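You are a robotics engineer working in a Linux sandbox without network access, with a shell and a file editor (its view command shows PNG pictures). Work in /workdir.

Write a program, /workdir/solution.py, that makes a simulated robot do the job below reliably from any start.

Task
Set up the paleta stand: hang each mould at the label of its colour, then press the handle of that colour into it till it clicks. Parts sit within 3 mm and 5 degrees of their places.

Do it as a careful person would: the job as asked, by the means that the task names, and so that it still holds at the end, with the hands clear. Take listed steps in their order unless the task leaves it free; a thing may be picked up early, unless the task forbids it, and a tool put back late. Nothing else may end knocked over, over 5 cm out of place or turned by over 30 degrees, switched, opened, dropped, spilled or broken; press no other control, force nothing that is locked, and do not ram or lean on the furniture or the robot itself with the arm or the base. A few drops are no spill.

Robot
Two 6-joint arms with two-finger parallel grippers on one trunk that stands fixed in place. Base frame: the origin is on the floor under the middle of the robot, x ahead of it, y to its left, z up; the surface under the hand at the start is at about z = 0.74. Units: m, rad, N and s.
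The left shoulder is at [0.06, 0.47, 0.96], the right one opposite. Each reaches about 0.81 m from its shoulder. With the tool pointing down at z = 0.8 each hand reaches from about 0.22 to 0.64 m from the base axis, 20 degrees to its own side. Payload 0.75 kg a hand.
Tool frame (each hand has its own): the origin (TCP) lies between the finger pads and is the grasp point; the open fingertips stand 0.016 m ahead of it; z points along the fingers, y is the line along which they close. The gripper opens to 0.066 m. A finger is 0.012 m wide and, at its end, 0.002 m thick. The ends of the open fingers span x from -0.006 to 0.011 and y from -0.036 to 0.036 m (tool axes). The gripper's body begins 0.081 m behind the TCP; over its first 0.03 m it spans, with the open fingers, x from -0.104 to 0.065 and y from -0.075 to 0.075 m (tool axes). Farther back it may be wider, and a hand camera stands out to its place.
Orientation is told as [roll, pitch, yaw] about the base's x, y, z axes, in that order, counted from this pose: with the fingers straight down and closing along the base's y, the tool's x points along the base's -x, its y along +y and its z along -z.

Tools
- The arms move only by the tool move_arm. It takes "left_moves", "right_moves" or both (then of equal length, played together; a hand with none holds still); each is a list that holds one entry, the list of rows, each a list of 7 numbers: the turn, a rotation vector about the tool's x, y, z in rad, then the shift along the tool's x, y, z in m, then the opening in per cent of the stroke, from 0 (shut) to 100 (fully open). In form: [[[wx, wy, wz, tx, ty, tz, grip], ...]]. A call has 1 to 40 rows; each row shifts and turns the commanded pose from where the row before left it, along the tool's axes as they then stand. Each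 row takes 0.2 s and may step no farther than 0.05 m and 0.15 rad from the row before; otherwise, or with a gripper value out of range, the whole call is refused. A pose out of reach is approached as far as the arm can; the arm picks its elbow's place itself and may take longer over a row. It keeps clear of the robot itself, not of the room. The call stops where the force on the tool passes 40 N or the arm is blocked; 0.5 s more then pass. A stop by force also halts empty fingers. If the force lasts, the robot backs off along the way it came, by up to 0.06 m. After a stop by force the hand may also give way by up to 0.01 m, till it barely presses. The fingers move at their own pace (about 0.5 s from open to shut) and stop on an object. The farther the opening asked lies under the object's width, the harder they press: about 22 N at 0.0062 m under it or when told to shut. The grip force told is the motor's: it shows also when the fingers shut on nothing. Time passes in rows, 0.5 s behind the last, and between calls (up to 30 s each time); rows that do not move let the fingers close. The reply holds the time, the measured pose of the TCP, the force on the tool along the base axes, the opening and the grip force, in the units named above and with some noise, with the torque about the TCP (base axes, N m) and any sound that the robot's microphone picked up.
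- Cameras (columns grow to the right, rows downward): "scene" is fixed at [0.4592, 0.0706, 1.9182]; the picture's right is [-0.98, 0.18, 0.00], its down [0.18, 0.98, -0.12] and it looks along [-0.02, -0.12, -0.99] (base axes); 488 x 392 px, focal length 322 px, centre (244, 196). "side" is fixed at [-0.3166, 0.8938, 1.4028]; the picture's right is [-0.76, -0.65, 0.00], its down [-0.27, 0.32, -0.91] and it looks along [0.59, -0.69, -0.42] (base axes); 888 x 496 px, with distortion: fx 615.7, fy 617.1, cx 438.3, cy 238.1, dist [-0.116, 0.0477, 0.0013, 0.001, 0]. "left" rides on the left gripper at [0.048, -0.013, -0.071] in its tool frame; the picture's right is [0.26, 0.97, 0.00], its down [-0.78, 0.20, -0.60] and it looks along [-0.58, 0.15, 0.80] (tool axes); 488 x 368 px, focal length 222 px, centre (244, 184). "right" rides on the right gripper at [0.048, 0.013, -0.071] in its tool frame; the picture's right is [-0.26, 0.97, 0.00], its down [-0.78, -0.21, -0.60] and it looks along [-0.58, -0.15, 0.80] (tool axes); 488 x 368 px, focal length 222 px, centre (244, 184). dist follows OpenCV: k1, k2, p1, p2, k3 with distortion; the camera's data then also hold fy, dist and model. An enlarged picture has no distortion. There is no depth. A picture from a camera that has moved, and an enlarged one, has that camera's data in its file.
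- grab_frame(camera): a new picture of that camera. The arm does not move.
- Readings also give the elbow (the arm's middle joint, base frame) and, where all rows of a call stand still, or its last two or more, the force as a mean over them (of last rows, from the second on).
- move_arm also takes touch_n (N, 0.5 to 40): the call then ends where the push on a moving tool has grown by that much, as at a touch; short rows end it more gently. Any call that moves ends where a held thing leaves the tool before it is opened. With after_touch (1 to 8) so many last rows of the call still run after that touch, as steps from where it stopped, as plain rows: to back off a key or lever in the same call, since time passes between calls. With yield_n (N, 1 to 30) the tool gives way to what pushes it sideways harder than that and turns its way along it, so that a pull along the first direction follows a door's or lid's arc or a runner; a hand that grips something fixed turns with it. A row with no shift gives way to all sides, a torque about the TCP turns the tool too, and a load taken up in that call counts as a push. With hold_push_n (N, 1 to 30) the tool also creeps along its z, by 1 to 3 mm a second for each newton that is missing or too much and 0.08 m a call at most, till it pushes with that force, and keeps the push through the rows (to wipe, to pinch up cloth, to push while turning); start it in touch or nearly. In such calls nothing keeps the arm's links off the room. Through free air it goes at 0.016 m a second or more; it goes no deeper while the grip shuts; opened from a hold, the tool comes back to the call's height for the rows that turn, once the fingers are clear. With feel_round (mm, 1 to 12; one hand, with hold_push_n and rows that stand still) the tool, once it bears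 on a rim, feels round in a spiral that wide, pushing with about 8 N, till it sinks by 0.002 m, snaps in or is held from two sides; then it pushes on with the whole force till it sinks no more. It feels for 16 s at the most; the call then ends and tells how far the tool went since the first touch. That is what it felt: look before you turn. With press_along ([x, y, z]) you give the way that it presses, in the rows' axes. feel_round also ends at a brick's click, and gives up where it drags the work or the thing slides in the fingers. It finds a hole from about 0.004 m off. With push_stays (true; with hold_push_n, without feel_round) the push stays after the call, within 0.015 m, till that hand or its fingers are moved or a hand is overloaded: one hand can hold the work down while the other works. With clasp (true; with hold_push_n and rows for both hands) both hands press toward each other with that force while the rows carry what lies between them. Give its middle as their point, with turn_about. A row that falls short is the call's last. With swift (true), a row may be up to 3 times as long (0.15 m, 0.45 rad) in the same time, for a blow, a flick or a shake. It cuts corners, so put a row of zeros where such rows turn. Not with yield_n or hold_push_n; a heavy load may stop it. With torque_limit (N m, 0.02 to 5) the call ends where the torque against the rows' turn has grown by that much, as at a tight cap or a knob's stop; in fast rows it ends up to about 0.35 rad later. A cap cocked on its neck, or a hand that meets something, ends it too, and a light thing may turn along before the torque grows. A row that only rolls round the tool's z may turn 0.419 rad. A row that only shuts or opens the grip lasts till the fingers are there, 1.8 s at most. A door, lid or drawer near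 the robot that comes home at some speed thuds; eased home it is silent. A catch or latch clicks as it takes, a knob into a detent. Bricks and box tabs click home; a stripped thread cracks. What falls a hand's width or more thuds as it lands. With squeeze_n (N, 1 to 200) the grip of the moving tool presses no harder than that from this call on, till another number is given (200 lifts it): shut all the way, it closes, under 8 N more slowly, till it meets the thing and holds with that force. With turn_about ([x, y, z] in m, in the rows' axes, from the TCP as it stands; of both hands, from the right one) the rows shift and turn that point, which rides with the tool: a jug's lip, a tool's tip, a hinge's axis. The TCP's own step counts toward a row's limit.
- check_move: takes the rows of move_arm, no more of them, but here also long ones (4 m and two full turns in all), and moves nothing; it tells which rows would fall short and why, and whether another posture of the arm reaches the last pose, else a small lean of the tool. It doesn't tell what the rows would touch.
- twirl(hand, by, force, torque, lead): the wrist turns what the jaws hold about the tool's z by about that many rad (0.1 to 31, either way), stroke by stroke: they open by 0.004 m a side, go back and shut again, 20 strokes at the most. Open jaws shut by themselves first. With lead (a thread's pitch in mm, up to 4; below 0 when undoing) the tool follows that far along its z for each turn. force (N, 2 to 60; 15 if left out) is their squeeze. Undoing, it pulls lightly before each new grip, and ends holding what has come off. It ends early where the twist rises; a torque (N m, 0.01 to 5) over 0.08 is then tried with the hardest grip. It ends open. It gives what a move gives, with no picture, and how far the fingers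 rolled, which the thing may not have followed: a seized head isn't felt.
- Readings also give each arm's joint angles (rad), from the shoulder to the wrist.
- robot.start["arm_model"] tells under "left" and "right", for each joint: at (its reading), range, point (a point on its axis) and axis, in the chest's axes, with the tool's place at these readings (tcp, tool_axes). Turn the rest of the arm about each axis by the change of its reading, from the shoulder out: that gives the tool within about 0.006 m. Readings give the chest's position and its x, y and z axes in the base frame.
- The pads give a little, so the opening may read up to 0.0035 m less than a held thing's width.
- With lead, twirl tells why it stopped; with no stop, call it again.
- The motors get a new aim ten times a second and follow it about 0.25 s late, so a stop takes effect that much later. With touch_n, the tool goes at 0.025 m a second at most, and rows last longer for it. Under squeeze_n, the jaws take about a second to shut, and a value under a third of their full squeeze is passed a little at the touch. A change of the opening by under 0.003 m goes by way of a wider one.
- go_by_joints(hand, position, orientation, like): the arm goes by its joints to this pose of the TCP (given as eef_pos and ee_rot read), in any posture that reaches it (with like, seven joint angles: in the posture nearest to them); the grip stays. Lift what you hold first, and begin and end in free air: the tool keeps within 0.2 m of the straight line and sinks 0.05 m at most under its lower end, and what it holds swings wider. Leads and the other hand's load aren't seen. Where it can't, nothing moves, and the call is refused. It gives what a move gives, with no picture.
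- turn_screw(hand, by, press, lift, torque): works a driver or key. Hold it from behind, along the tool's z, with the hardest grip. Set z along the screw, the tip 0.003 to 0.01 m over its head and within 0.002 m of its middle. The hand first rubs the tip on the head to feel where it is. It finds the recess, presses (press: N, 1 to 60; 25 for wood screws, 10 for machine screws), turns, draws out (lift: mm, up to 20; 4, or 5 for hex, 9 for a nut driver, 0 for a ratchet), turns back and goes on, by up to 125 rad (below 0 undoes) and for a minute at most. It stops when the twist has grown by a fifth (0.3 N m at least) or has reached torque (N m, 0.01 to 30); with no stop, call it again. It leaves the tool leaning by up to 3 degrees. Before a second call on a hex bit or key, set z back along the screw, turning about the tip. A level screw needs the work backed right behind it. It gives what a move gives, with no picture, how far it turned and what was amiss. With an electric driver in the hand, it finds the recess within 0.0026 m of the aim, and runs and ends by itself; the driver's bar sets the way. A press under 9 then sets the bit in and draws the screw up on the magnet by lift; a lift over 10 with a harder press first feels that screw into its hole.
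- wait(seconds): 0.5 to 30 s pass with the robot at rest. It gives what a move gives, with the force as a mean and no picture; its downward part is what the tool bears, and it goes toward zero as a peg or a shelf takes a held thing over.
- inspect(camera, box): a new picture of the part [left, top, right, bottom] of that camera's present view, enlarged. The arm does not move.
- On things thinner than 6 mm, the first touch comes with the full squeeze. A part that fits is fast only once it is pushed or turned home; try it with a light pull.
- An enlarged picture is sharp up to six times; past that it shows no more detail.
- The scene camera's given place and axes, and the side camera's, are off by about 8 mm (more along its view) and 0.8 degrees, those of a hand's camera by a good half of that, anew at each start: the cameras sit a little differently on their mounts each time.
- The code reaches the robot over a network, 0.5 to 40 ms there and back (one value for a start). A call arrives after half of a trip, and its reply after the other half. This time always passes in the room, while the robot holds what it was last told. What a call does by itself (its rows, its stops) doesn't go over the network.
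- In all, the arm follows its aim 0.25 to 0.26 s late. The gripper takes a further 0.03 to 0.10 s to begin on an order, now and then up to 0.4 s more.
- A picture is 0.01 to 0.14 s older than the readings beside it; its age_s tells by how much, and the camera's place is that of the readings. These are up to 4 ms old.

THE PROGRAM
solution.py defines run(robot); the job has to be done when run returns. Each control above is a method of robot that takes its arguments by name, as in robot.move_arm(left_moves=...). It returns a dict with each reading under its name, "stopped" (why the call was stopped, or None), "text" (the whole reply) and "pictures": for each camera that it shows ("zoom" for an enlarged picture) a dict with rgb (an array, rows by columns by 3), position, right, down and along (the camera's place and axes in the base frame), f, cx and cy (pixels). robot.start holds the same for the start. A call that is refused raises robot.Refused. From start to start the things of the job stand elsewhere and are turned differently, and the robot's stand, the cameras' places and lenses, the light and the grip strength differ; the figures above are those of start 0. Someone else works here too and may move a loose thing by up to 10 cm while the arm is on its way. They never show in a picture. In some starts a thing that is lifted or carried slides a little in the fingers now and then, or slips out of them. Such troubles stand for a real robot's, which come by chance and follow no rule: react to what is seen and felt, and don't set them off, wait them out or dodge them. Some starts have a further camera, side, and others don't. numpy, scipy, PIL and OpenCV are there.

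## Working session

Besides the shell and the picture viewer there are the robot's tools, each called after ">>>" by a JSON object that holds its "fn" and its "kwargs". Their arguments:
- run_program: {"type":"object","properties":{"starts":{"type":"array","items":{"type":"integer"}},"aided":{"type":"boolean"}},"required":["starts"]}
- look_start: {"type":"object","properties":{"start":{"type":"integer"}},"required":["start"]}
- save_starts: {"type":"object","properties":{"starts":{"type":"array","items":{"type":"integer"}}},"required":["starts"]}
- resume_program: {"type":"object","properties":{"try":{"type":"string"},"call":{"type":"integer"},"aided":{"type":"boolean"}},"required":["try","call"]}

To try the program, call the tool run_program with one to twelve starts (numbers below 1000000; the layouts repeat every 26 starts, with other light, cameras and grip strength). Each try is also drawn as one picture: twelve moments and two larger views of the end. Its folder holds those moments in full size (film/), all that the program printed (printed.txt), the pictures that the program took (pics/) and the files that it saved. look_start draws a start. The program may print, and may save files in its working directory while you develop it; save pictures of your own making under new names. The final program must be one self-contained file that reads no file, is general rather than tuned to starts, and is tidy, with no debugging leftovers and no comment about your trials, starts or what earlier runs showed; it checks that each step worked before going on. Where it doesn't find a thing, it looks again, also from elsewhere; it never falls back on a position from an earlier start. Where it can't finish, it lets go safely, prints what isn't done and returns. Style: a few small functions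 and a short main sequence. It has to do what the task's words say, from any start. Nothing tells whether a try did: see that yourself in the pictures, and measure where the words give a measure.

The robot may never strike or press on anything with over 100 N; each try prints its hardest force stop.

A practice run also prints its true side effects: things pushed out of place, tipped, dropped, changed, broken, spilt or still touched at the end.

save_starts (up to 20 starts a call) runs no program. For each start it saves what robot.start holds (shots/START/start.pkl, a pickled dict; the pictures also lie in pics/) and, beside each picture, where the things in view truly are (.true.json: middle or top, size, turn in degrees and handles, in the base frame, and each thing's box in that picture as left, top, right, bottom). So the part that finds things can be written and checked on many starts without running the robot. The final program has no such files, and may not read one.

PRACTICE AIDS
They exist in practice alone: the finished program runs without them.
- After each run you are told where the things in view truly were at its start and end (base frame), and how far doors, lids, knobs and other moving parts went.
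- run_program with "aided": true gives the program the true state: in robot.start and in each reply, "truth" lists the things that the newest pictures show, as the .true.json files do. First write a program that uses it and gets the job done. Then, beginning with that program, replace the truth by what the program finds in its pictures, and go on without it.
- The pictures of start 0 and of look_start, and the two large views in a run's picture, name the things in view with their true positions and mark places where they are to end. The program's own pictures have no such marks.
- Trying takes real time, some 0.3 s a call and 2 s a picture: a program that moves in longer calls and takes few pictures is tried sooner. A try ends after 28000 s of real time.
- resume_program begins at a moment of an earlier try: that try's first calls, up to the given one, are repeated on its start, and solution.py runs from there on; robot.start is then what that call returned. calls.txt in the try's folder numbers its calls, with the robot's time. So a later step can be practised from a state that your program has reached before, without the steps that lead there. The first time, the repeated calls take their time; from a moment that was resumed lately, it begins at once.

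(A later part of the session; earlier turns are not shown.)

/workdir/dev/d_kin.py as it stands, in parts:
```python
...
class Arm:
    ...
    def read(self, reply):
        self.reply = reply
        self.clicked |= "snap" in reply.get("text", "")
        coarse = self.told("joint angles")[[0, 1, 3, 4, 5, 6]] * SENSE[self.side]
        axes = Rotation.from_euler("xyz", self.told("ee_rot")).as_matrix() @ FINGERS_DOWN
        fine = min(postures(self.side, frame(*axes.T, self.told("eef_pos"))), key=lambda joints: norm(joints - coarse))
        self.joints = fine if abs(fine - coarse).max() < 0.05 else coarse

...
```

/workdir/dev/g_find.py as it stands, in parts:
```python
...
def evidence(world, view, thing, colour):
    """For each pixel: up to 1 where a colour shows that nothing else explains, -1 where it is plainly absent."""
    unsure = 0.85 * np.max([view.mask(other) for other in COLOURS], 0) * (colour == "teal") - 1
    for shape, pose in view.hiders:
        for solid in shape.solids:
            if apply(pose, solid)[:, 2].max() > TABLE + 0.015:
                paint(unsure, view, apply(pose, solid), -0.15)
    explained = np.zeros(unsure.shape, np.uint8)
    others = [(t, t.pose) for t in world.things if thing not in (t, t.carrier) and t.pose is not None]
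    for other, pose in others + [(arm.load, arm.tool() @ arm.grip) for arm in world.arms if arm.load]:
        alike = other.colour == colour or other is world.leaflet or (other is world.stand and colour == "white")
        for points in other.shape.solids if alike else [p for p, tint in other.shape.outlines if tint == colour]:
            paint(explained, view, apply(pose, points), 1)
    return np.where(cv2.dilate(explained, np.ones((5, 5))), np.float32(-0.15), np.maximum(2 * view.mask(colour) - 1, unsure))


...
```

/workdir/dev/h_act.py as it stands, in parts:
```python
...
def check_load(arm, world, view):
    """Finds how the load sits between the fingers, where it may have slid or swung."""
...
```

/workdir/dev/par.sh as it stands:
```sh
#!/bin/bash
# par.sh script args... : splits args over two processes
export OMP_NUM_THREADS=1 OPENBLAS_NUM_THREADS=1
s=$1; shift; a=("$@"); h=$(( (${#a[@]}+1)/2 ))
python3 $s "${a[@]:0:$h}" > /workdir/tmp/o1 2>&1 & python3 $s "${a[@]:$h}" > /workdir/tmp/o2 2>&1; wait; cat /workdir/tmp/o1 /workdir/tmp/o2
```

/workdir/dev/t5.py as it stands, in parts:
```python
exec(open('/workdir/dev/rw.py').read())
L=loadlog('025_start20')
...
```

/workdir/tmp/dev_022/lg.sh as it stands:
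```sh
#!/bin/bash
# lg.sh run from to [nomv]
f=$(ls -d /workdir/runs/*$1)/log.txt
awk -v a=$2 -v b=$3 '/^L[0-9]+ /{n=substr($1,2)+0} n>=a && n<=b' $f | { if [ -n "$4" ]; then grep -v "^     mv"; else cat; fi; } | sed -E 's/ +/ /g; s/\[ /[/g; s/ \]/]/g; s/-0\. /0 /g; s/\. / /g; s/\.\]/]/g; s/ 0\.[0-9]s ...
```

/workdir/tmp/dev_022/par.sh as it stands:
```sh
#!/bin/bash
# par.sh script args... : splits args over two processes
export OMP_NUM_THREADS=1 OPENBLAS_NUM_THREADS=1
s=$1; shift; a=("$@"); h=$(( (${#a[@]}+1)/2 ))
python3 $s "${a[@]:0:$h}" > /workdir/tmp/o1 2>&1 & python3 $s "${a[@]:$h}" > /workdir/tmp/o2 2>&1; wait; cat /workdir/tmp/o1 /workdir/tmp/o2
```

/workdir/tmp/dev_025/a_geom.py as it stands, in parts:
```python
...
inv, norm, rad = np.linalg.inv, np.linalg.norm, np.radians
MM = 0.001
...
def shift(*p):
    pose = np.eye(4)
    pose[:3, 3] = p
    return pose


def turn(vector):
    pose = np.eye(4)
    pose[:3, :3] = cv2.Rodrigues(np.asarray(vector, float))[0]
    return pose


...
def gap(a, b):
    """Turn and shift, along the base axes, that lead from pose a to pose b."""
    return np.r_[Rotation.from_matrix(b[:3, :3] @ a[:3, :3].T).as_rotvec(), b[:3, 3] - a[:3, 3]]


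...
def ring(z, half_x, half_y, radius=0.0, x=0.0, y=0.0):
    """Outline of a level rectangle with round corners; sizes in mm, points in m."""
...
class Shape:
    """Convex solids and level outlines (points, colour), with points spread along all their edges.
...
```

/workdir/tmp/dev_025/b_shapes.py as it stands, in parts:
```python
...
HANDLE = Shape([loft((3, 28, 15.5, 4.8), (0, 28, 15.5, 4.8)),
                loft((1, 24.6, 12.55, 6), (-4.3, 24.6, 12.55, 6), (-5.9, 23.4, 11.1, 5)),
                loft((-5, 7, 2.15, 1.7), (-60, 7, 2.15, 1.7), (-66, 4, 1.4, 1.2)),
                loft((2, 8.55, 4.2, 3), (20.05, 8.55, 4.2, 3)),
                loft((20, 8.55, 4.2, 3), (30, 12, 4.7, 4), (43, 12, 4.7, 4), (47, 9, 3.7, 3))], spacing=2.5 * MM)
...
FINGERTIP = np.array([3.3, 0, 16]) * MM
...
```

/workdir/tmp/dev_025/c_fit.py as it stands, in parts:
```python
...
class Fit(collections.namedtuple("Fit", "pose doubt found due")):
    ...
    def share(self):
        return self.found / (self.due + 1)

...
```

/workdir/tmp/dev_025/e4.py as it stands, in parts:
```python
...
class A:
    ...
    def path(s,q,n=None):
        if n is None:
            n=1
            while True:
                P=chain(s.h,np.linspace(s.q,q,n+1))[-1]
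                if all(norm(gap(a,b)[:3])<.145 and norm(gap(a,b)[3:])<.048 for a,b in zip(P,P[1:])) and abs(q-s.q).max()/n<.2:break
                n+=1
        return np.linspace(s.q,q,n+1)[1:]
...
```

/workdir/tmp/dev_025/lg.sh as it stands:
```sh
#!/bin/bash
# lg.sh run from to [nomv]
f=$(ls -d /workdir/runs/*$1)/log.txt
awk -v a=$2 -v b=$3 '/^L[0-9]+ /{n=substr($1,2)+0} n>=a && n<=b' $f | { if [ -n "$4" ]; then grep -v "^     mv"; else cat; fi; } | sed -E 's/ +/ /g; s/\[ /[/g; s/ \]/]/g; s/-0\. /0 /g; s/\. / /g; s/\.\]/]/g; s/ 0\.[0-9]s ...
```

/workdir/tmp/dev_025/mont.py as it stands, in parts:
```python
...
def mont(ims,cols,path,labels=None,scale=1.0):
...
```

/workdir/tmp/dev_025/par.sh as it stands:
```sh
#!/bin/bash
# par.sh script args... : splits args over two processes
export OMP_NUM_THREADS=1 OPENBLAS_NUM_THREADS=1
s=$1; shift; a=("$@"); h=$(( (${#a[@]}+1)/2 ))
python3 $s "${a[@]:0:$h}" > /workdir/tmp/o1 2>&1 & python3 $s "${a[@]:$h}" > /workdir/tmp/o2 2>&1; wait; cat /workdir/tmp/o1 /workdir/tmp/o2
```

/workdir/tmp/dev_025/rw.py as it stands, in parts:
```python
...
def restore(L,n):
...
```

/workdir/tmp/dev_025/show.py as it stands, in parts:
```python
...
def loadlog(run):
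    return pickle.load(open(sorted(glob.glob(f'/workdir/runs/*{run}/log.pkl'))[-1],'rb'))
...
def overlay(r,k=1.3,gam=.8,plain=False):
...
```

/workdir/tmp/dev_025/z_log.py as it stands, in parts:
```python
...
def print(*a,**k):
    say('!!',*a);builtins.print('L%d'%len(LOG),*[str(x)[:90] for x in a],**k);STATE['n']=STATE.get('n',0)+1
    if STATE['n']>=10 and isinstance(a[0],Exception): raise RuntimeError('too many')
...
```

View /workdir/tmp/a.png

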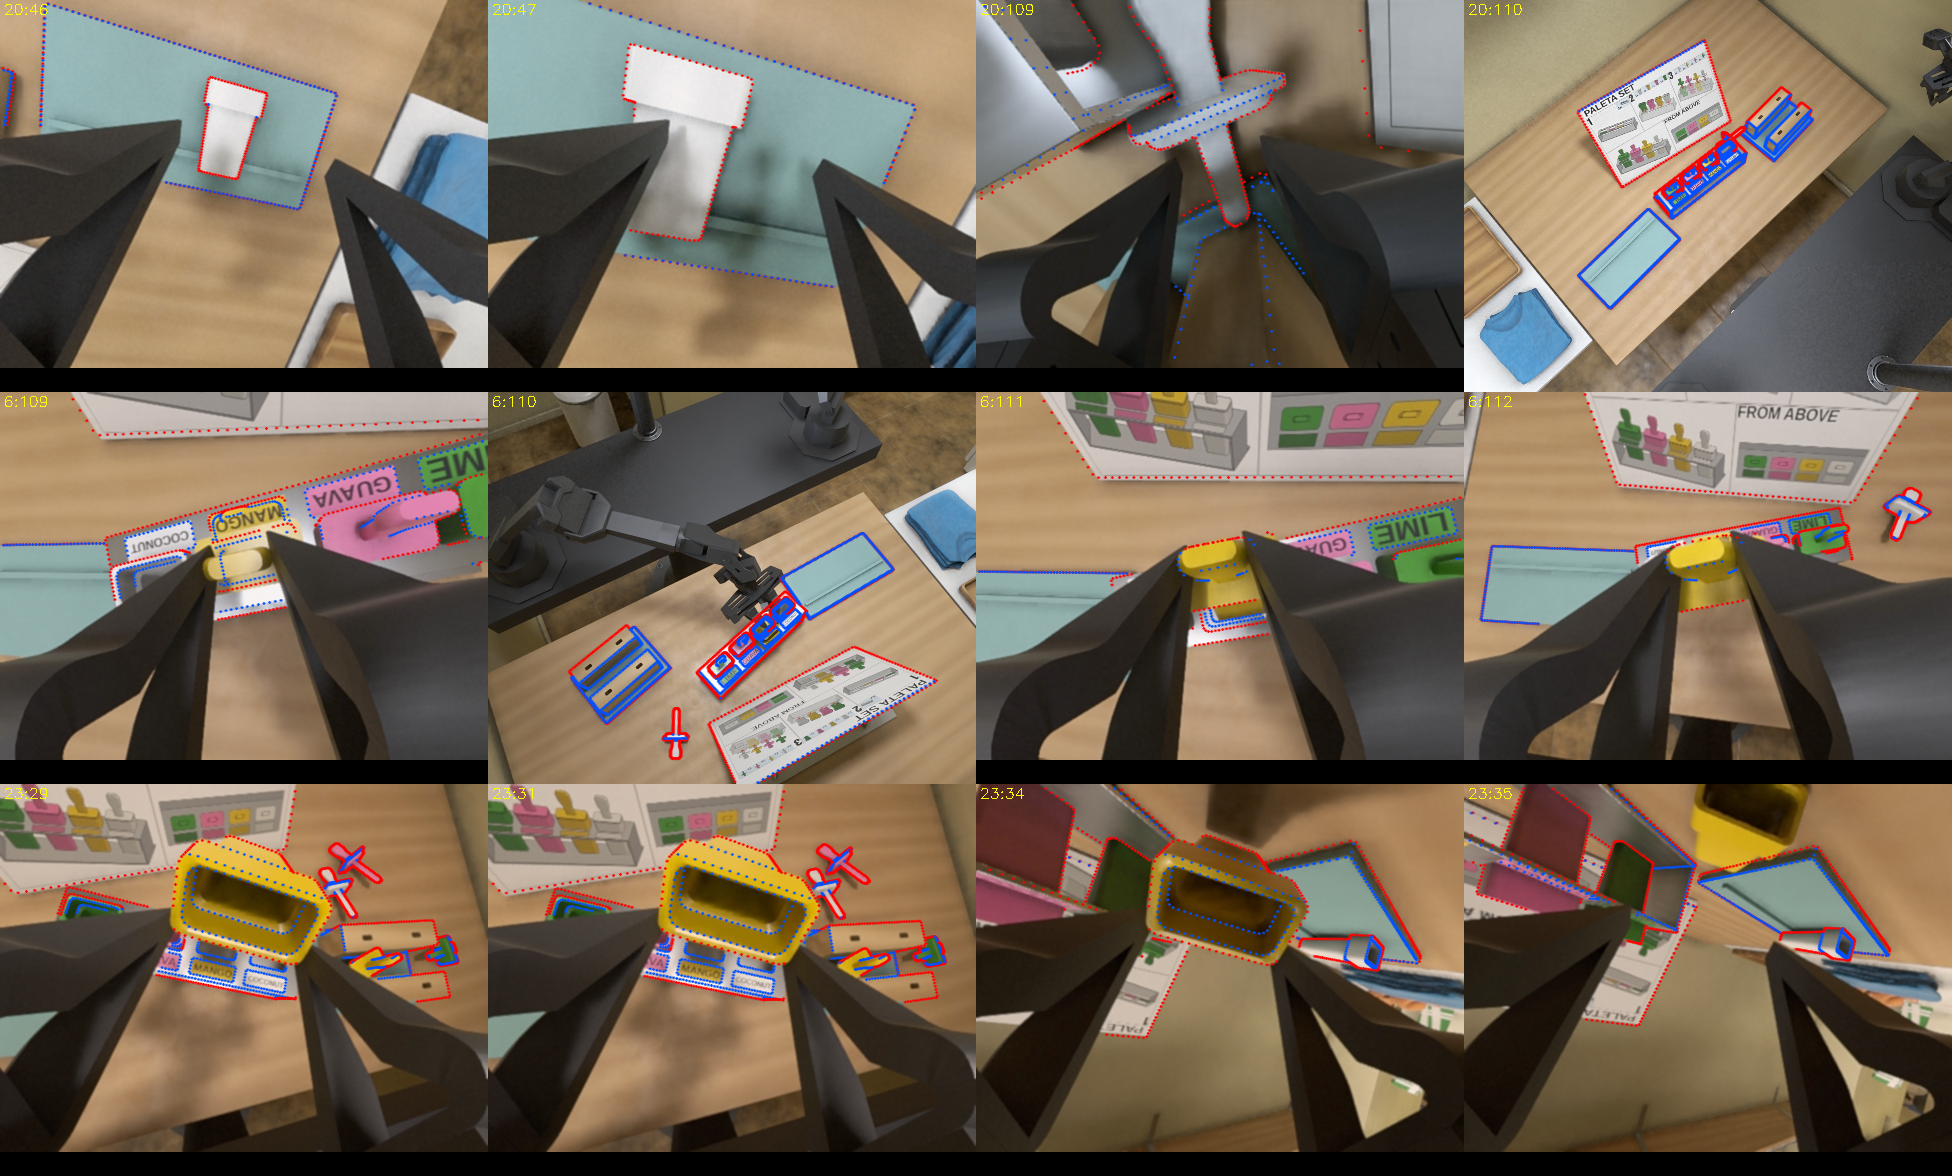

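```bash
cd /workdir/dev; W=200 ./lg.sh 026_start6 104 108; W=200 ./lg.sh 026_start6 114 118;  cat crop.py; python3 - <<'EOF'
import sys;sys.path.insert(0,'/workdir/dev')
from show import *
ims=[];labs=[]
L=loadlog('026_start6')
for i in (106,107,108,109,111,112,114,115):
    im=overlay(L[i],3);ims.append(im[330:780,500:980]);labs.append(str(i))
mont(ims,4,'/workdir/tmp/a.png',labs)
for i in (107,108,109,111,112,113,114,115):
    T={t['name']:t for t in L[i]['truth']};print(i,[(n[:14],np.round(T[n]['centre'],3).tolist()) for n in T if 'yellow' in n])
EOF
```

```text
L104 r t347 d [0 0 0 -0.4 0.2 -0] ho:57/84 yh:52/58 E[-4 -4 1] tilt 0/0
 mv r 8 err [-0.1 0.2 0.2 0 1.3 0.4] q F [1.2 -0.6 4.1] o48.7
 mv r 8 err [-0.2 0.2 0.1 0.1 0.6 0.1] q F [2.1 0 3.1] o48.7
L105 r t349 d [-0.1 0.1 0 0.3 0.3 0.7] ho:135/156 yh:51/56 E[-4 -4 2] tilt 0/0
 mv r 74 err [0 -0.1 0 -1.7 0.3 -0.7] q F [0.8 0.3 -5.5] o22.9
L106 r t351 d [0 0 0 -0.1 -0.1 -0] ho:51/71 wh:70/72 load:42/48 d[-0.3 -8.7 0 1.2 0.2 -2.6] E[-1 -3 4] tilt 8/1 rel[1 1 4]
## press
 mv r 342 err [0.1 -0.2 -0.3 1.1 -1.2 0.5] q [1.0, 0.5, 1.01, -0.52, 1.12, -2.28] F [-1.5 -3.2 1.2] o22.9
L107 r t357 d [0.1 0.1 0 -0.4 0.5 -0.3] gm:21/21 gh:49/67 ph:25/32 st:140/184 st:138/183 [st 129/172 m95] load:22/40 d[-0.2 0.4 -1.5 1 0.5 -0.4] E[-4 -3 4] tilt 1/9 rel[-2 0 4] 2.7s
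 mv r 112 err [0 -0.1 0 -1.6 -2.5 1.7] q F [1.3 1.7 3.2] o22.9
L108 r t361 d [0.3 0.1 0 0.3 -0.5 -0.2] bo:85/85 gh:39/47 ph:33/36 st:151/158 load:31/49 d[0 -0.1 0 -0.1 0 0] E[-5 -4 3] tilt 0/8 rel[-2 0 3] 1.8s
 mv r 10 err [0 0.1 -0.2 -0.3 -2 0.4] q F [1.2 1.4 4] o22.9
 mv r 12 err [0.2 -0.2 0 0.4 -1.5 -0.7] q F [1.6 1.8 3] o22.9
 mv r 11 err [-0.6 0 0.1 -1.2 -1.2 -1.4] q F [-2 -1.9 2.6] o22.9
 mv r 10 err [0.1 0 0.1 -1.5 0 -0.5] q F [1.8 1 3.7] o22.9
 mv r 13 err [-0.4 0.3 0.1 -1.8 -0.9 -2.8] q F [-1 -2.4 1.5] o22.9
 mv r 0 err [-0.4 0.3 0.2 -1.8 -0.9 -3.2] q F [-1.7 -1.7 2.9] o22.9
 mv r 2 err [-0.6 0.3 0.1 -1.2 -1.1 -5.4] q F [-7.3 -9.7 0.6] o22.9
L114 r t384 d [0 0 0 0.1 0 -0.2] bo:27/27 wm:43/43 ph:24/32 st:163/171 load:14/22 d[0 -0.3 0 -0.1 0 -0.1] E[-4 0 8] tilt 0/7 rel[-1 4 8] 1.6s
 mv r 6 err [0 0.2 -0.3 0.6 -0.3 0.2] q F [1.7 2.3 3.5] o22.9
 mv r 6 err [0.1 -0.2 -0.2 0.7 -0.7 1] q F [0.8 2 2.8] o22.9
 mv r 2 err [0.5 -0.2 0.2 0.7 0.8 0.4] q F [-0.1 -1 3.6] o22.9
 mv r 1 err [0.5 -0.1 0.1 0.2 1.1 -0.1] q F [-1.8 -2.6 2.6] o22.9
 mv r 2 err [0.4 -0.8 -0.2 0.5 2.1 9.5] q F [-3 -5.6 7.6] o22.9
## let_go
 mv r 55 err [1.4 -0.9 0 2 2.3 20.3] q F [7 11 -2.8] o31.0
L115 r t396 d [0 0 0 0.1 -0.2 0.1] st:181/186 bo:59/59 gh:22/33 ph:24/32 yh:21/24 E[-3 -4 -0] tilt 0/0
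## pick wh r-8 w9 p90v> [610.1 -311.6 758.2]
 mv r 412 err [0.1 -0.3 0.2 -0.5 -0.2 0.2] q [-0.09, 0.69, 1.23, 0.69, 1.28, 1.84] F [0.9 0.1 2.7] o31.0
L116 r t409 d [-0.3 0.2 0.5 -1.7 0.6 -1.6] st:76/88 ho:116/128 wh:128/134 E[-3 -5 0] tilt 106/105
 mv r 110 err [0.3 0.2 0 -0.6 -0.8 1.6] q F [1.7 1 2.4] o31.0
L117 r t410 d [-0.2 0.3 -0.2 0.4 0 0.4] st:38/40 ho:46/48 wh:125/130 E[-3 -5 0] tilt 106/105
 mv r 12 err [0.2 0.2 -0.2 0 -0.1 1.2] q F [-10.5 0 4.4] o31.0
 mv r 14 err [0.2 -0.1 -0.2 0.3 -0.2 -0.5] q F [-11.2 -0.4 3.5] o31.0
L118 r t412 d [0.1 0 0 0.1 -0.1 0.2] st:35/37 ho:24/24 wh:117/128 E[-3 -5 0] tilt 106/105
 mv r 8 err [-0.1 -0.1 0.1 0.4 0.6 0.3] q F [-11 -1.2 3.2] o31.0
 mv r 7 err [0 0 0.1 -0.3 0 0.4] q F [-11.2 -0.7 4.3] o31.0
from show import *
# crop.py run:idx:name ...   plain and overlay crops round a thing
ims=[];names=[]
for a in sys.argv[1:]:
    run,i,n=a.split(':');L=loadlog(run);r=L[int(i)];v=View(picture(r),r['cam'])
    name=[k for k in r['poses'] if n==(''.join(w[0] for w in k.split()) if ' ' in k else k[:2])][0]
    P=r['tool']@r['grip'] if r['load']==name else r['poses'][name]
    if P is None:
        q=L[int(i)-1];P=q['tool']@q['grip'] if q['load']==name else q['poses'][name];r['poses'][name]=P
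    u=v.project(apply(P,shape_of(name).corners));c=(u.min(0)+u.max(0))/2;h=min(max((u.max(0)-u.min(0)).max()*.7,30),180);k=230/h
    for plain in (True,False):
        im=overlay(r,k*v.size[0]/488,plain=plain);im=cv2.copyMakeBorder(im,500,500,500,500,0);x,y=(c*k+500).astype(int);ims.append(im[y-180:y+180,x-230:x+230]);names.append(a)
mont(ims,4,'/workdir/tmp/a.png',names)
107 [('yellow paleta ', [0.502, -0.009, 0.796]), ('yellow paleta ', [0.469, -0.021, 1.011])]
108 [('yellow paleta ', [0.502, -0.009, 0.796]), ('yellow paleta ', [0.503, -0.012, 0.905])]
109 [('yellow paleta ', [0.502, -0.009, 0.796]), ('yellow paleta ', [0.502, -0.011, 0.847])]
111 [('yellow paleta ', [0.512, -0.012, 0.833]), ('yellow paleta ', [0.524, -0.012, 0.883])]
112 [('yellow paleta ', [0.501, -0.01, 0.796]), ('yellow paleta ', [0.461, -0.022, 1.008])]
113 [('yellow paleta ', [0.501, -0.01, 0.796]), ('yellow paleta ', [0.5, -0.015, 0.901])]
114 [('yellow paleta ', [0.501, -0.01, 0.796]), ('yellow paleta ', [0.503, -0.014, 0.847])]
115 [('yellow paleta ', [0.502, -0.009, 0.796]), ('yellow paleta ', [0.502, -0.009, 0.831])]
```

View /workdir/tmp/a.png

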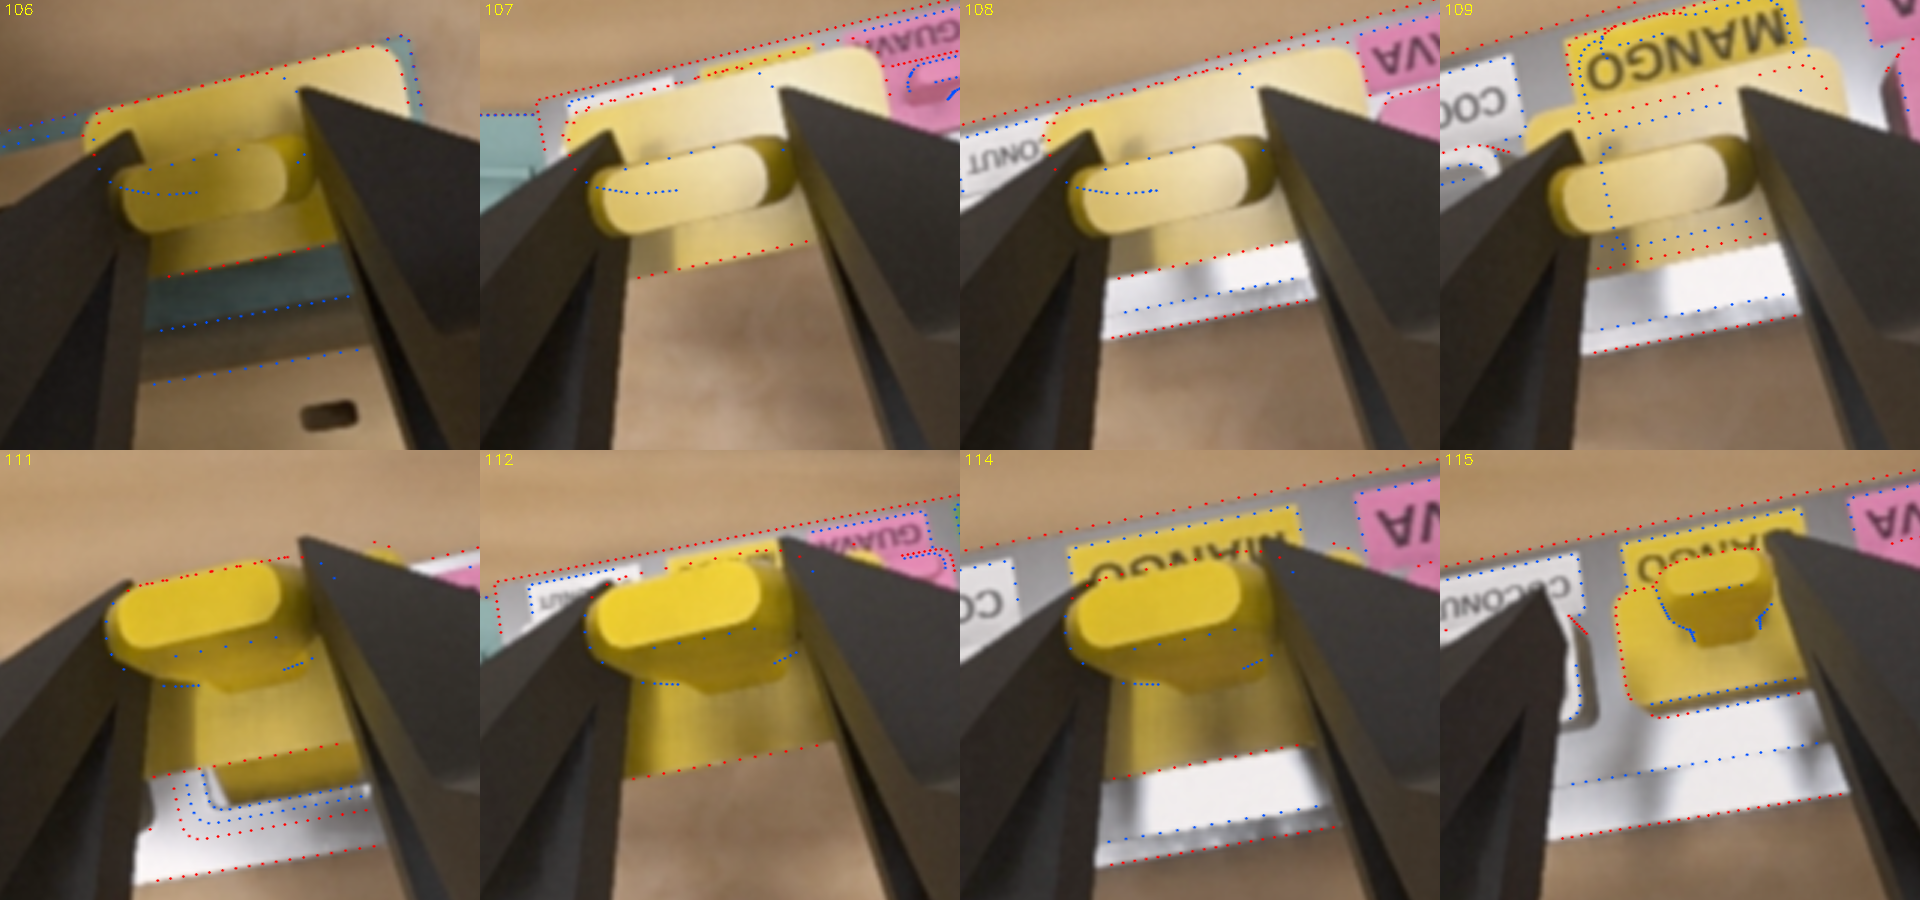

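```bash
cd /workdir/dev; cat > t_load3.py <<'EOF'
import os
exec(open('/workdir/dev/rw.py').read())
import time
RING=os.environ.get('RING')
if RING:
    H2=Shape(HANDLE.solids,[(ring(*eval(RING)),None)],2.5*MM)
    for k in ('points','tangent','n1','n2','outward','weight','tag','outlines'): setattr(HANDLE,k,getattr(H2,k))
rng=np.random.default_rng(1);R=[]
for run in sys.argv[1:]:
    L=loadlog(run)
    for n,r in enumerate(L):
        if not(r['load'] and 'handle' in r['load'] and r['truth']): continue
        t={t['name']:t for t in r['truth']}.get(r['load'].replace(' ',' paleta '))
        P=r['tool']@r['grip']
        if t is None or t['tilt']>3 or P[2,2]<np.cos(rad(2.5)) or n%2: continue
        w,arm,v=restore(L,n);g0=arm.grip.copy();tip=shift(*FINGERTIP-5*MM*Z)
        for slide in (0,1):
            s=tip@shift(*(rng.normal(0,2.5,3)*[MM,0,MM]*slide))@turn(Y*rad(rng.choice([-8,8])*slide))@inv(tip)
            arm.grip=s@g0
            try: f=check_load(arm,w,v);sh=f.share()
            except Trouble: sh=0
            d=gap(r['tool']@g0,r['tool']@arm.grip)
            R.append((slide,np.degrees(norm(d[:3])),norm(d[3:])*1000,sh))
            if R[-1][1]>5 and os.environ.get('V'): print(run,n,r['load'],np.round(R[-1],1))
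R=np.array(R)
for s in (0,1):
    Q=R[R[:,0]==s];print(s,len(Q),'deg',np.percentile(Q[:,1],[50,90,97]).round(1),'mm',np.percentile(Q[:,2],[50,90,97]).round(1),'bad',(Q[:,1]>4).sum(),'share',np.percentile(Q[:,3],[3,10,50]).round(2))
EOF
RUNS="026_start0 026_start6 026_start10 026_start17 026_start20 026_start23 026_start24 026_start25 026_start70 025_start13 025_start14 025_start15 025_start16 025_start19"
./par.sh t_load3.py $RUNS; RING="(47,9,3.7,3)" ./par.sh t_load3.py $RUNS
```

```text
0 47 deg [0.1 0.3 0.4] mm [0.1 0.2 0.3] bad 0 share [0.73 0.83 0.94]
1 47 deg [ 0.5  5.1 11.3] mm [0.4 3.3 9.1] bad 7 share [0.61 0.76 0.94]
0 46 deg [0.1 0.2 0.3] mm [0.1 0.4 0.7] bad 0 share [0.81 0.83 0.93]
1 46 deg [ 0.7  5.2 12.3] mm [0.3 1.9 5. ] bad 7 share [0.67 0.82 0.92]
0 47 deg [0.2 0.5 1.1] mm [0.1 0.4 0.5] bad 0 share [0.81 0.86 0.94]
1 47 deg [0.5 1.6 3.7] mm [0.4 1.2 1.8] bad 2 share [0.78 0.86 0.93]
0 46 deg [0.1 0.3 0.7] mm [0.1 0.4 0.7] bad 0 share [0.81 0.87 0.94]
1 46 deg [0.4 1.3 3.2] mm [0.4 1.3 1.9] bad 1 share [0.79 0.86 0.93]
```

```bash
cd /workdir/dev; ls; wc -l *.py | tail -30; cat mk.sh; cat ed.py
```

```text
a_geom.py
b_shapes.py
c_fit.py
cal1.py
cal2.py
cal3.py
cal4.py
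cal5.py
cal6.py
calib.py
col.py
crop.py
d_kin.py
dbg.py
ds.py
e1.py
e2.py
e3.py
e4.py
e4b.py
e4c.py
e4d.py
e5.py
e6.py
e7.py
e8.py
e9.py
e_plan.py
ed.py
f_world.py
g_find.py
g_survey.py
h_act.py
i_main.py
jumps.py
k0.py
lg.sh
lib.py
mk.sh
mont.py
par.sh
pl1.py
pl2.py
rect.py
replay.py
rw.py
show.py
t1.py
t2.py
t3.py
t4.py
t5.py
t_col.py
t_d2.py
t_det.py
t_ev.py
t_load.py
t_load2.py
t_load3.py
t_m2.py
t_m3.py
t_m4.py
t_mount.py
t_msk.py
t_mv.py
t_tab.py
truth.py
z_log.py
     4 lib.py
    10 mont.py
    24 pl1.py
    24 pl2.py
    32 rect.py
    20 replay.py
    20 rw.py
    22 show.py
   101 t1.py
    14 t2.py
    35 t3.py
    24 t4.py
    13 t5.py
    16 t_col.py
    15 t_d2.py
    28 t_det.py
    12 t_ev.py
    18 t_load.py
     9 t_load2.py
    27 t_load3.py
    13 t_m2.py
    57 t_m3.py
     9 t_m4.py
    17 t_mount.py
    10 t_msk.py
     9 t_mv.py
    18 t_tab.py
    16 truth.py
    85 z_log.py
  3045 total
#!/bin/bash
# mk.sh [z_log]
cd /workdir/dev; for f in a_geom b_shapes c_fit d_kin e_plan f_world g_survey g_find h_act i_main "$@"; do cat $f.py; done > /workdir/solution.py
python3 -m pyflakes /workdir/solution.py 2>/dev/null | grep -v redefin; cd /workdir; python3 -c "import solution" && wc -l solution.py; rm -rf __pycache__
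def sub(f,a,b):
    p=f'/workdir/dev/{f}.py';s=open(p).read()
    assert s.count(a)==1,(f,s.count(a),a)
    open(p,'w').write(s.replace(a,b))
```

```bash
cd /workdir/dev; cat h_act.py
```

```text
# ---------------------------------------------------------------- looking with a hand

def find_mount(arm, picture):
    """Finds where the camera truly sits on the hand, from the fingers in its picture."""
    fingers = Shape([FINGER[0] * [1, side, 1] + Y * side * arm.told("opening") / 2 for side in (1, -1)], spacing=2 * MM)
    fingers.weight *= fingers.points[:, 2] > -26 * MM
    doubt = spread(0.3, (3.5, 3.5, 8), arm.told_mount, fingers.centre)
    found = fit(View(picture, arm.told_mount), fingers, "black", np.eye(4), doubt, 200)
    if found.share() > 0.7:
        arm.mount = inv(found.pose) @ arm.told_mount


def likely_poses(arm, world, view, count=4000):
    """Poses in which the load may have come to sit between the fingers: a few that match its colour best."""
    part, usual, tip = arm.load, GRASPS[arm.load.shape], shift(*FINGERTIP)
    odds = np.exp(-abs(usual.widths - arm.told("opening")) / (3 * MM))
    slides = spin(1, world.chance.normal(0, 0.3, count))
    slides[:, :3, 3] = world.chance.normal(0, [8 * MM, 0, 8 * MM], (count, 3))
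    poses = arm.tool() @ tip @ slides @ inv(usual.poses[world.chance.choice(len(odds), count, p=odds / odds.sum())] @ tip)
    absent = np.full(view.rgb.shape[:2], -0.7, np.float32)
    for finger, pose in arm.fingers(arm.tool()):
        paint(absent, view, apply(pose, finger.corners), -0.1)
    image = np.maximum(2 * view.mask(part.colour) - 1, absent)[::4, ::4]

    def match(pose):
        canvas = np.zeros(image.shape, np.float32)
        for solid in part.shape.solids:
            paint(canvas, view, apply(pose, solid), 1, lambda pixels: pixels / 4)
        return (canvas * image).sum()

    kept = []
    for pose in sorted(poses, key=match, reverse=True)[:200]:
        if len(kept) < 12 and all(miss(pose, other @ way, 1) > 9 * MM for other in kept for way in WAYS_ROUND):
            kept.append(pose)
    return kept


def check_load(arm, world, view):
    """Finds how the load sits between the fingers, where it may have slid or swung."""
    part, tool = arm.load, arm.tool()
    pinch, held = tool @ shift(*FINGERTIP - 5 * MM * Z), tool @ arm.grip
    world.aim_view(view, arm, part)

    def attempt(guess, size):
        doubt = spread(np.multiply((1, 2, 1), size), (1.3 * size, 0.6, 1.3 * size), pinch, apply(guess, part.shape.centre))
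        return fit(view, part.shape, part.colour, guess, doubt)

    found = attempt(held, 1)
    if found.share() < 0.9:
        found = max(found, attempt(held, 4), key=lambda f: f.score() + 4 * (f is found))
    if found.share() < 0.78:
        swung = [pinch @ turn(Y * rad(swing)) @ inv(pinch) @ held for swing in (-18, 18, -36, 36, -55, 55, -75, 75)]
        others = [attempt(attempt(pose, 4).pose, 1.5) for pose in swung + likely_poses(arm, world, view)]
        found = max([found, *(f for f in others if f.share() > found.share() + 0.1)], key=lambda f: f.score() + 10 * (f is found))
    if found.share() < (0.68 if part.shape is MOULD else 0.45):
        raise Trouble(f"the {part.name} is not seen in the hand")
    arm.grip = inv(tool) @ found.pose
    if miss(held, found.pose, 1) > 0.017:
        raise Trouble(f"the {part.name} has slid in the fingers")
    return found


def allow_for_motion(arm, world):
    """Adds the doubt that comes with the arm's motion since its last look, and with what it may have touched."""
    moved = min(norm(arm.joints - arm.looked_from), 1.5)
    world.loosen(arm, np.diag(np.r_[rad([0.1, 0.1, 0.1, 0.3, 0.3, 0.3]), [1 * MM] * 3] ** 2) * (0.1 + moved))
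    arm.looked_from = arm.joints
    points = apply(arm.tool(), np.vstack([HAND_POINTS + HAND_OPENS * arm.told("opening"), load_points(arm)]))
    touched = {t.carrier or t for t in world.things if t.pose is not None and distance(points, [(t.shape, t.pose)]).min() < 6 * MM}
    for thing in touched:
        world.loosen(thing, spread(1, 0.7) if thing in world.parts else spread((0.1, 0.1, 0.5), (1.5, 1.5, 0.1)))


def load_points(arm):
    return apply(arm.grip, PART_POINTS[arm.load.shape]) if arm.load else np.zeros((0, 3))


def look(arm, world, target=None, picture=None):
    """Brings the arm's offsets, the things in view and its load's place in the hand into line with a new picture."""
    view = View(picture or arm.picture())
    allow_for_motion(arm, world)
    for thing in world.things[1:]:
        if thing is not target and thing.pose is not None and norm(thing.middle()[:3, 3] - arm.camera()[:3, 3]) < 0.45:
            found = world.compare(arm, view, thing)
            if found.due > 40 and found.share() > 0.78:
                world.accept(arm, thing, found)
                thing.seen_close |= found.share() > 0.88
            elif found.due > 40 and found.share() < 0.35 and not thing.carrier:
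                thing.seen_close = False
    if target:
        expected = target.middle()
        locate(world, arm, view, target)
        if target.pose is None or miss(expected, target.middle()) > 0.015:
            raise Trouble(f"the {target.name} is not where it was")
        target.seen_close = True
    if arm.load:
        check_load(arm, world, view)
    return view


# ---------------------------------------------------------------- moving

CLEARANCE = 0.02
PARKED = {"left": np.array([0.6, -0.62, 1.85, 0, 2.0, 0]), "right": np.array([-0.3, -0.62, 1.85, 0, 2.0, 0])}


def route(arm, world, goal):
    """Joint readings that lead to the goal clear of everything, with a load always over the table.

    Near its two ends the way may be as tight as they are.
    """
    obstacles, opening, load = world.obstacles(), max(arm.opening, arm.told("opening")), load_points(arm)
    ends = np.array([arm.joints, goal])
    tips, had = arm.frames(ends)[-1][:, :3, 3], room(arm, ends, opening, obstacles, 2 * CLEARANCE, load)

    @functools.lru_cache(None)
    def free(a, b):
        joints = np.linspace(a, b, 2 + int(abs(np.subtract(b, a)) @ [35, 35, 30, 12, 14, 8]))
        points = arm.frames(joints)[-1][:, :3, 3]
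        away = norm(points[:, None] - tips, axis=2)
        needed = np.minimum((had - MM + 0.2 * away).min(1), CLEARANCE)
        over = world.on_table(points, 0.02) | (away.min(1) < 0.06) | (not arm.load)
        out = outreach(joints).min() > min(LEAST_OUTREACH, outreach(ends).min() - MM)
        return out and over.all() and (room(arm, joints, opening, obstacles, 2 * CLEARANCE, load) > needed).all()

    def vias(end, size):
        tool = arm.frames(end)[-1]
        lifts = world.chance.uniform([-0.12, -0.12, 0.03], [0.12, 0.12, 0.25], (6, 3)) * size
        raised = arm.solve(np.array([shift(*lift) @ tool for lift in lifts]))[int(end[4] < 0)]
        bent = end + world.chance.uniform([-0.3, -1.1, -0.6, 0, -0.5, 0], [0.3, -0.1, 0.7, 0, 0.5, 0], (6, 6)) * size
        points = [end, *raised[abs(raised - end).max(1) < 1.5], *np.clip(bent, *(LIMITS + [[0.05], [-0.05]]))]
        return list(map(tuple, points))

    for size in (0.4, 0.7, 1, 0.5, 1, 1):
        ways = [list(dict.fromkeys([tuple(ends[0]), a, b, tuple(goal)]))
                for a, b in itertools.product(vias(ends[0], size), vias(goal, size))]
        for way in sorted(ways, key=lambda way: abs(np.diff(way, axis=0) * [3, 3, 2, 1, 1, 1]).max(1, initial=0).sum()):
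            legs = list(zip(way, way[1:]))
            if all(free(*leg) for leg in legs[:1] + legs[:0:-1]):
                return np.array(way[1:])
    raise Trouble(f"the {arm.side} arm finds no free way")


def park(arm, world):
    if abs(arm.joints - PARKED[arm.side]).max() > 0.15:
        arm.swing(route(arm, world, PARKED[arm.side]))


def travel(arm, world, goal):
    for other in world.arms:
        if other is not arm:
            park(other, world)
    arm.swing(route(arm, world, goal))


def viewpoint(arm, world, point):
    """The best found of the places from which the hand's camera sees a point: a mark, and the joint readings."""
    tips, rolls = world.chance.normal(0, 0.3, (2, 600)), world.chance.uniform(-np.pi, np.pi, 600)
    away = world.chance.uniform(0.19, 0.33, 600)
    cameras = spin(0, tips[0]) @ spin(1, tips[1]) @ spin(2, rolls) @ turn(X * np.pi)
    cameras[:, :3, 3] = point - cameras[:, :3, 2] * away[:, None]
    marks, joints = reach(arm, cameras @ turn(-0.25 * X) @ inv(arm.mount), 0 * Z)
    joints = joints[:, 2]
    marks -= 15 * away + 2 * norm(tips, axis=0) + 0.3 * abs(joints - arm.joints).sum(1)
    sight = point + (cameras[:, None, :3, 3] - point) * np.linspace(0.15, 0.8, 20)[:, None]
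    marks -= 3 * (distance(sight, world.placed(), 0.01).min(1) < 3 * MM)
    able = np.flatnonzero(np.isfinite(marks))
    able = able[room(arm, joints[able], OPEN, world.obstacles(), 0.04, load_points(arm)) > 0.035]
    return max(zip(marks[able], joints[able]), key=lambda item: item[0], default=(-np.inf, None))


def peek(world, point):
    """Takes the hand that can do it best to where it sees a point, and looks. Gives the arm and its view."""
    mark, joints, arm = max(((*viewpoint(arm, world, point), arm) for arm in world.arms), key=lambda item: item[0])
    if joints is None:
        raise Trouble("no hand can look there")
    arm.opening = OPEN
    travel(arm, world, joints)
    return arm, look(arm, world)


def approach(arm, world, tool, lift, stroke, target):
    """Travels to a stroke of the work at a tool pose (a function), stopping short of it to look."""
    def strokes():
        mark, joints = reach(arm, tool()[None], lift)
        if not np.isfinite(mark[0]):
            raise Trouble(f"the {arm.side} arm cannot get there")
        return joints[0]

    near = strokes()[stroke]
    poses = [shift(0, 0, up) @ arm.frames(near)[-1] @ shift(0, 0, -back) for back in (0.06, 0.03, 0) for up in (0.06, 0.03, 0)]
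    joints = arm.solve(np.array(poses))[int(near[4] < 0)]
    joints = joints[abs(joints - near).max(1) < 0.9]
    travel(arm, world, joints[room(arm, joints, arm.opening, world.obstacles(), 0.035, load_points(arm)).round(4).argmax()])
    look(arm, world, target)
    travel(arm, world, strokes()[stroke])


def settle(arm, world, goal, within, target):
    """Moves and looks in turn till the tool is that close to its goal: a function, as it shifts with what is seen."""
    upward = 0.3 if arm.load else 0.7
    for attempt in range(4):
        arm.glide(goal(), within, upward)
        look(arm, world, target)
        if arm.grounded or miss(arm.tool(), goal(), upward) < (1.3 + 0.3 * attempt) * within:
            return
    if miss(arm.tool(), goal(), upward) > 3 * within:
        raise Trouble(f"the {arm.side} hand does not get into place")


# ---------------------------------------------------------------- handling

def patiently(world):
    return contextlib.suppress(Trouble, world.robot.Refused, np.linalg.LinAlgError)


def best_opening(arm, world, part, way):
    """The opening that leaves most play round the part without coming close to anything else."""
    joints = reach(arm, (part.pose @ way.grasp)[None], 0 * Z)[1][0, :3]

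    def mark(opening):
        return (room(arm, joints, opening, [(part.shape, part.pose)], 0.01).min() + 0.1 * opening
                + 3 * room(arm, joints, opening, world.obstacles(part), 6 * MM).min())

    return max(np.minimum(way.width + np.arange(9, 26, 4) * MM, OPEN), key=mark)


def pick(world, part, way):
    """Takes hold of a part as planned and lifts it clear."""
    arm, lift = way.arm, way_out(part, world.obstacles(part))
    arm.opening = best_opening(arm, world, part, way)
    approach(arm, world, lambda: part.pose @ way.grasp, lift, 0, part)
    look(arm, world, part)
    if not rate_pick(arm, part, Grasps(way.grasp[None], np.array([way.width]), 0), world.obstacles(part))[0] > way.pick_mark - 8:
        raise Trouble(f"there is less room at the {part.name} than it seemed")
    for back, within in ((0.016, 2 * MM), (0, 1.5 * MM)):
        settle(arm, world, lambda: part.pose @ way.grasp @ shift(0, 0, -back), within, part)
    lift, arm.width = way_out(part, world.obstacles(part)), way.width
    arm.set_opening(0)
    if abs(arm.told("opening") + MM - way.width) > 4.5 * MM or arm.told("opening") < MM:
        raise Trouble(f"the fingers missed the {part.name}")
    off = gap(np.eye(4), inv(arm.tool()) @ part.pose @ way.grasp)
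    arm.load, arm.grip = part, nudged(np.eye(4), off * [0, 1, 0, 1, 0, 1]) @ inv(way.grasp)
    arm.deliveries, part.picks = 0, part.picks + 1
    world.forget(part)
    arm.shift_by(lift)
    look(arm, world)


def lower(arm, world, place, stages, target):
    """Brings the load over a place (a function that gives its pose) and down by stages (height, how exactly)."""
    def tool(height=0):
        return shift(0, 0, height) @ place() @ inv(arm.grip)

    approach(arm, world, tool, Z * stages[0][0], 4, target)
    look(arm, world, target)
    for height, within in stages:
        if miss(arm.tool(), tool(height), 0.3) > within:
            settle(arm, world, lambda: tool(height), within, target)
    return tool


def let_go(arm, world):
    """Opens the fingers a little, draws them back along themselves and looks."""
    part, pose = arm.load, arm.tool() @ arm.grip
    arm.load = None
    world.place(part, pose, spread(4, 3), arm)
    arm.set_opening(arm.width + 7 * MM)
    arm.shift_by(-BACK * arm.tool()[:3, 2])


def lay_down(arm, world, rest):
    part = arm.load
    tool = lower(arm, world, lambda: rest, [(OVER_REST, 8 * MM), (0.012, 3 * MM)], None)
    arm.follow(arm.line(tool(1.5 * MM)))
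    let_go(arm, world)
    world.place(part, rest, spread(6, (5, 5, 2)), arm)
    look(arm, world, part)


def set_down(arm, world):
    """Puts a load, however it sits in the hand, gently on a free spot of the table."""
    spots = world.chance.uniform([world.front, -0.6, TABLE + 0.04], [0.7, 0.45, TABLE + 0.04], (600, 3))
    tools = spin(1, world.chance.normal(0, 0.3, 600)) @ spin(2, world.chance.uniform(-np.pi, np.pi, 600)) @ turn(X * np.pi)
    tools[:, :3, 3] = spots
    marks, joints = reach(arm, tools, 0.1 * Z)
    marks += 100 * distance(spots, world.placed(), 0.1) - 20 * ~world.on_table(spots, 0.1)
    with patiently(world):
        travel(arm, world, joints[marks.argmax(), 4])
    with patiently(world):
        arm.creep(shift(0, 0, TABLE + 0.04 - arm.tool()[2, 3]) @ arm.tool())
    part = arm.load
    let_go(arm, world)
    world.forget(part)
    raise Trouble(f"the {part.name} had to be set down")


def hang(arm, world, way):
    """Lowers the mould in the hand into its slot and checks that it hangs there."""
    mould = arm.load
    tool = lower(arm, world, lambda: world.seat(mould) @ way, [(OVER_SEAT - 6 * MM, 2.2 * MM), (0.03, 1.3 * MM)], world.stand)
    arm.creep(tool(3 * MM))
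    let_go(arm, world)
    world.place(mould, world.seat(mould), spread(2, 2), world.stand)
    look(arm, world, mould)
    if not mould.carrier:
        raise Trouble(f"the {mould.name} is not seen to hang straight")


def press(arm, world, way):
    """Lowers the handle in the hand into its mould and presses till it clicks."""
    handle, arm.clicked = arm.load, False
    tool = lower(arm, world, lambda: world.seat(handle) @ way, [(OVER_SEAT - 4 * MM, 4 * MM), (0.025, 1.3 * MM)], world.stand)
    arm.glide(tool(0.011), MM, 0.3)
    path = arm.line(tool(-0.016), 2 * MM)
    for piece in [path[:5], *path[5:, None]]:
        arm.follow(piece)
        if arm.clicked or (arm.tool() - arm.frames(piece[-1])[-1])[2, 3] > 8 * MM:
            break
    if not arm.clicked:
        arm.feel_down(16)
    arm.send([arm.at_ease()])
    if not arm.clicked:
        raise Trouble(f"the {handle.name} did not click")
    let_go(arm, world)
    world.fasten(handle)
    look(arm, world, handle)


def deliver(arm, world, rest=None):
    """Takes the part in the hand to its seat if it can go there now; else lays it down, by choice at this rest."""
    part = arm.load
    arm.deliveries += 1
    if arm.deliveries > 5 or world.stand.pose is None:
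        return set_down(arm, world)
    held = Grasps(inv(arm.grip)[None], np.array([arm.width]), np.zeros(1))
    marks = rate_seat(arm, world, part, held)[:, 0]
    if rest is None and marks.max() > -16 and part in due_parts(world) and arm.deliveries < 4:
        return (hang if part.shape is MOULD else press)(arm, world, WAYS_ROUND[marks.argmax()])
    if rest is None or rate(arm, rest @ held.poses, held.widths + 6 * MM, Z * OVER_REST, world.obstacles())[0] < -12:
        rest = best_rest(arm, world, part, held, held.marks, both_ways(RESTS[part.shape]))[2]
    if rest is None:
        rest = best_rest(arm, world, part, held, held.marks, tilted_rests(part.shape, held))[2]
    return set_down(arm, world) if rest is None else lay_down(arm, world, rest)
```

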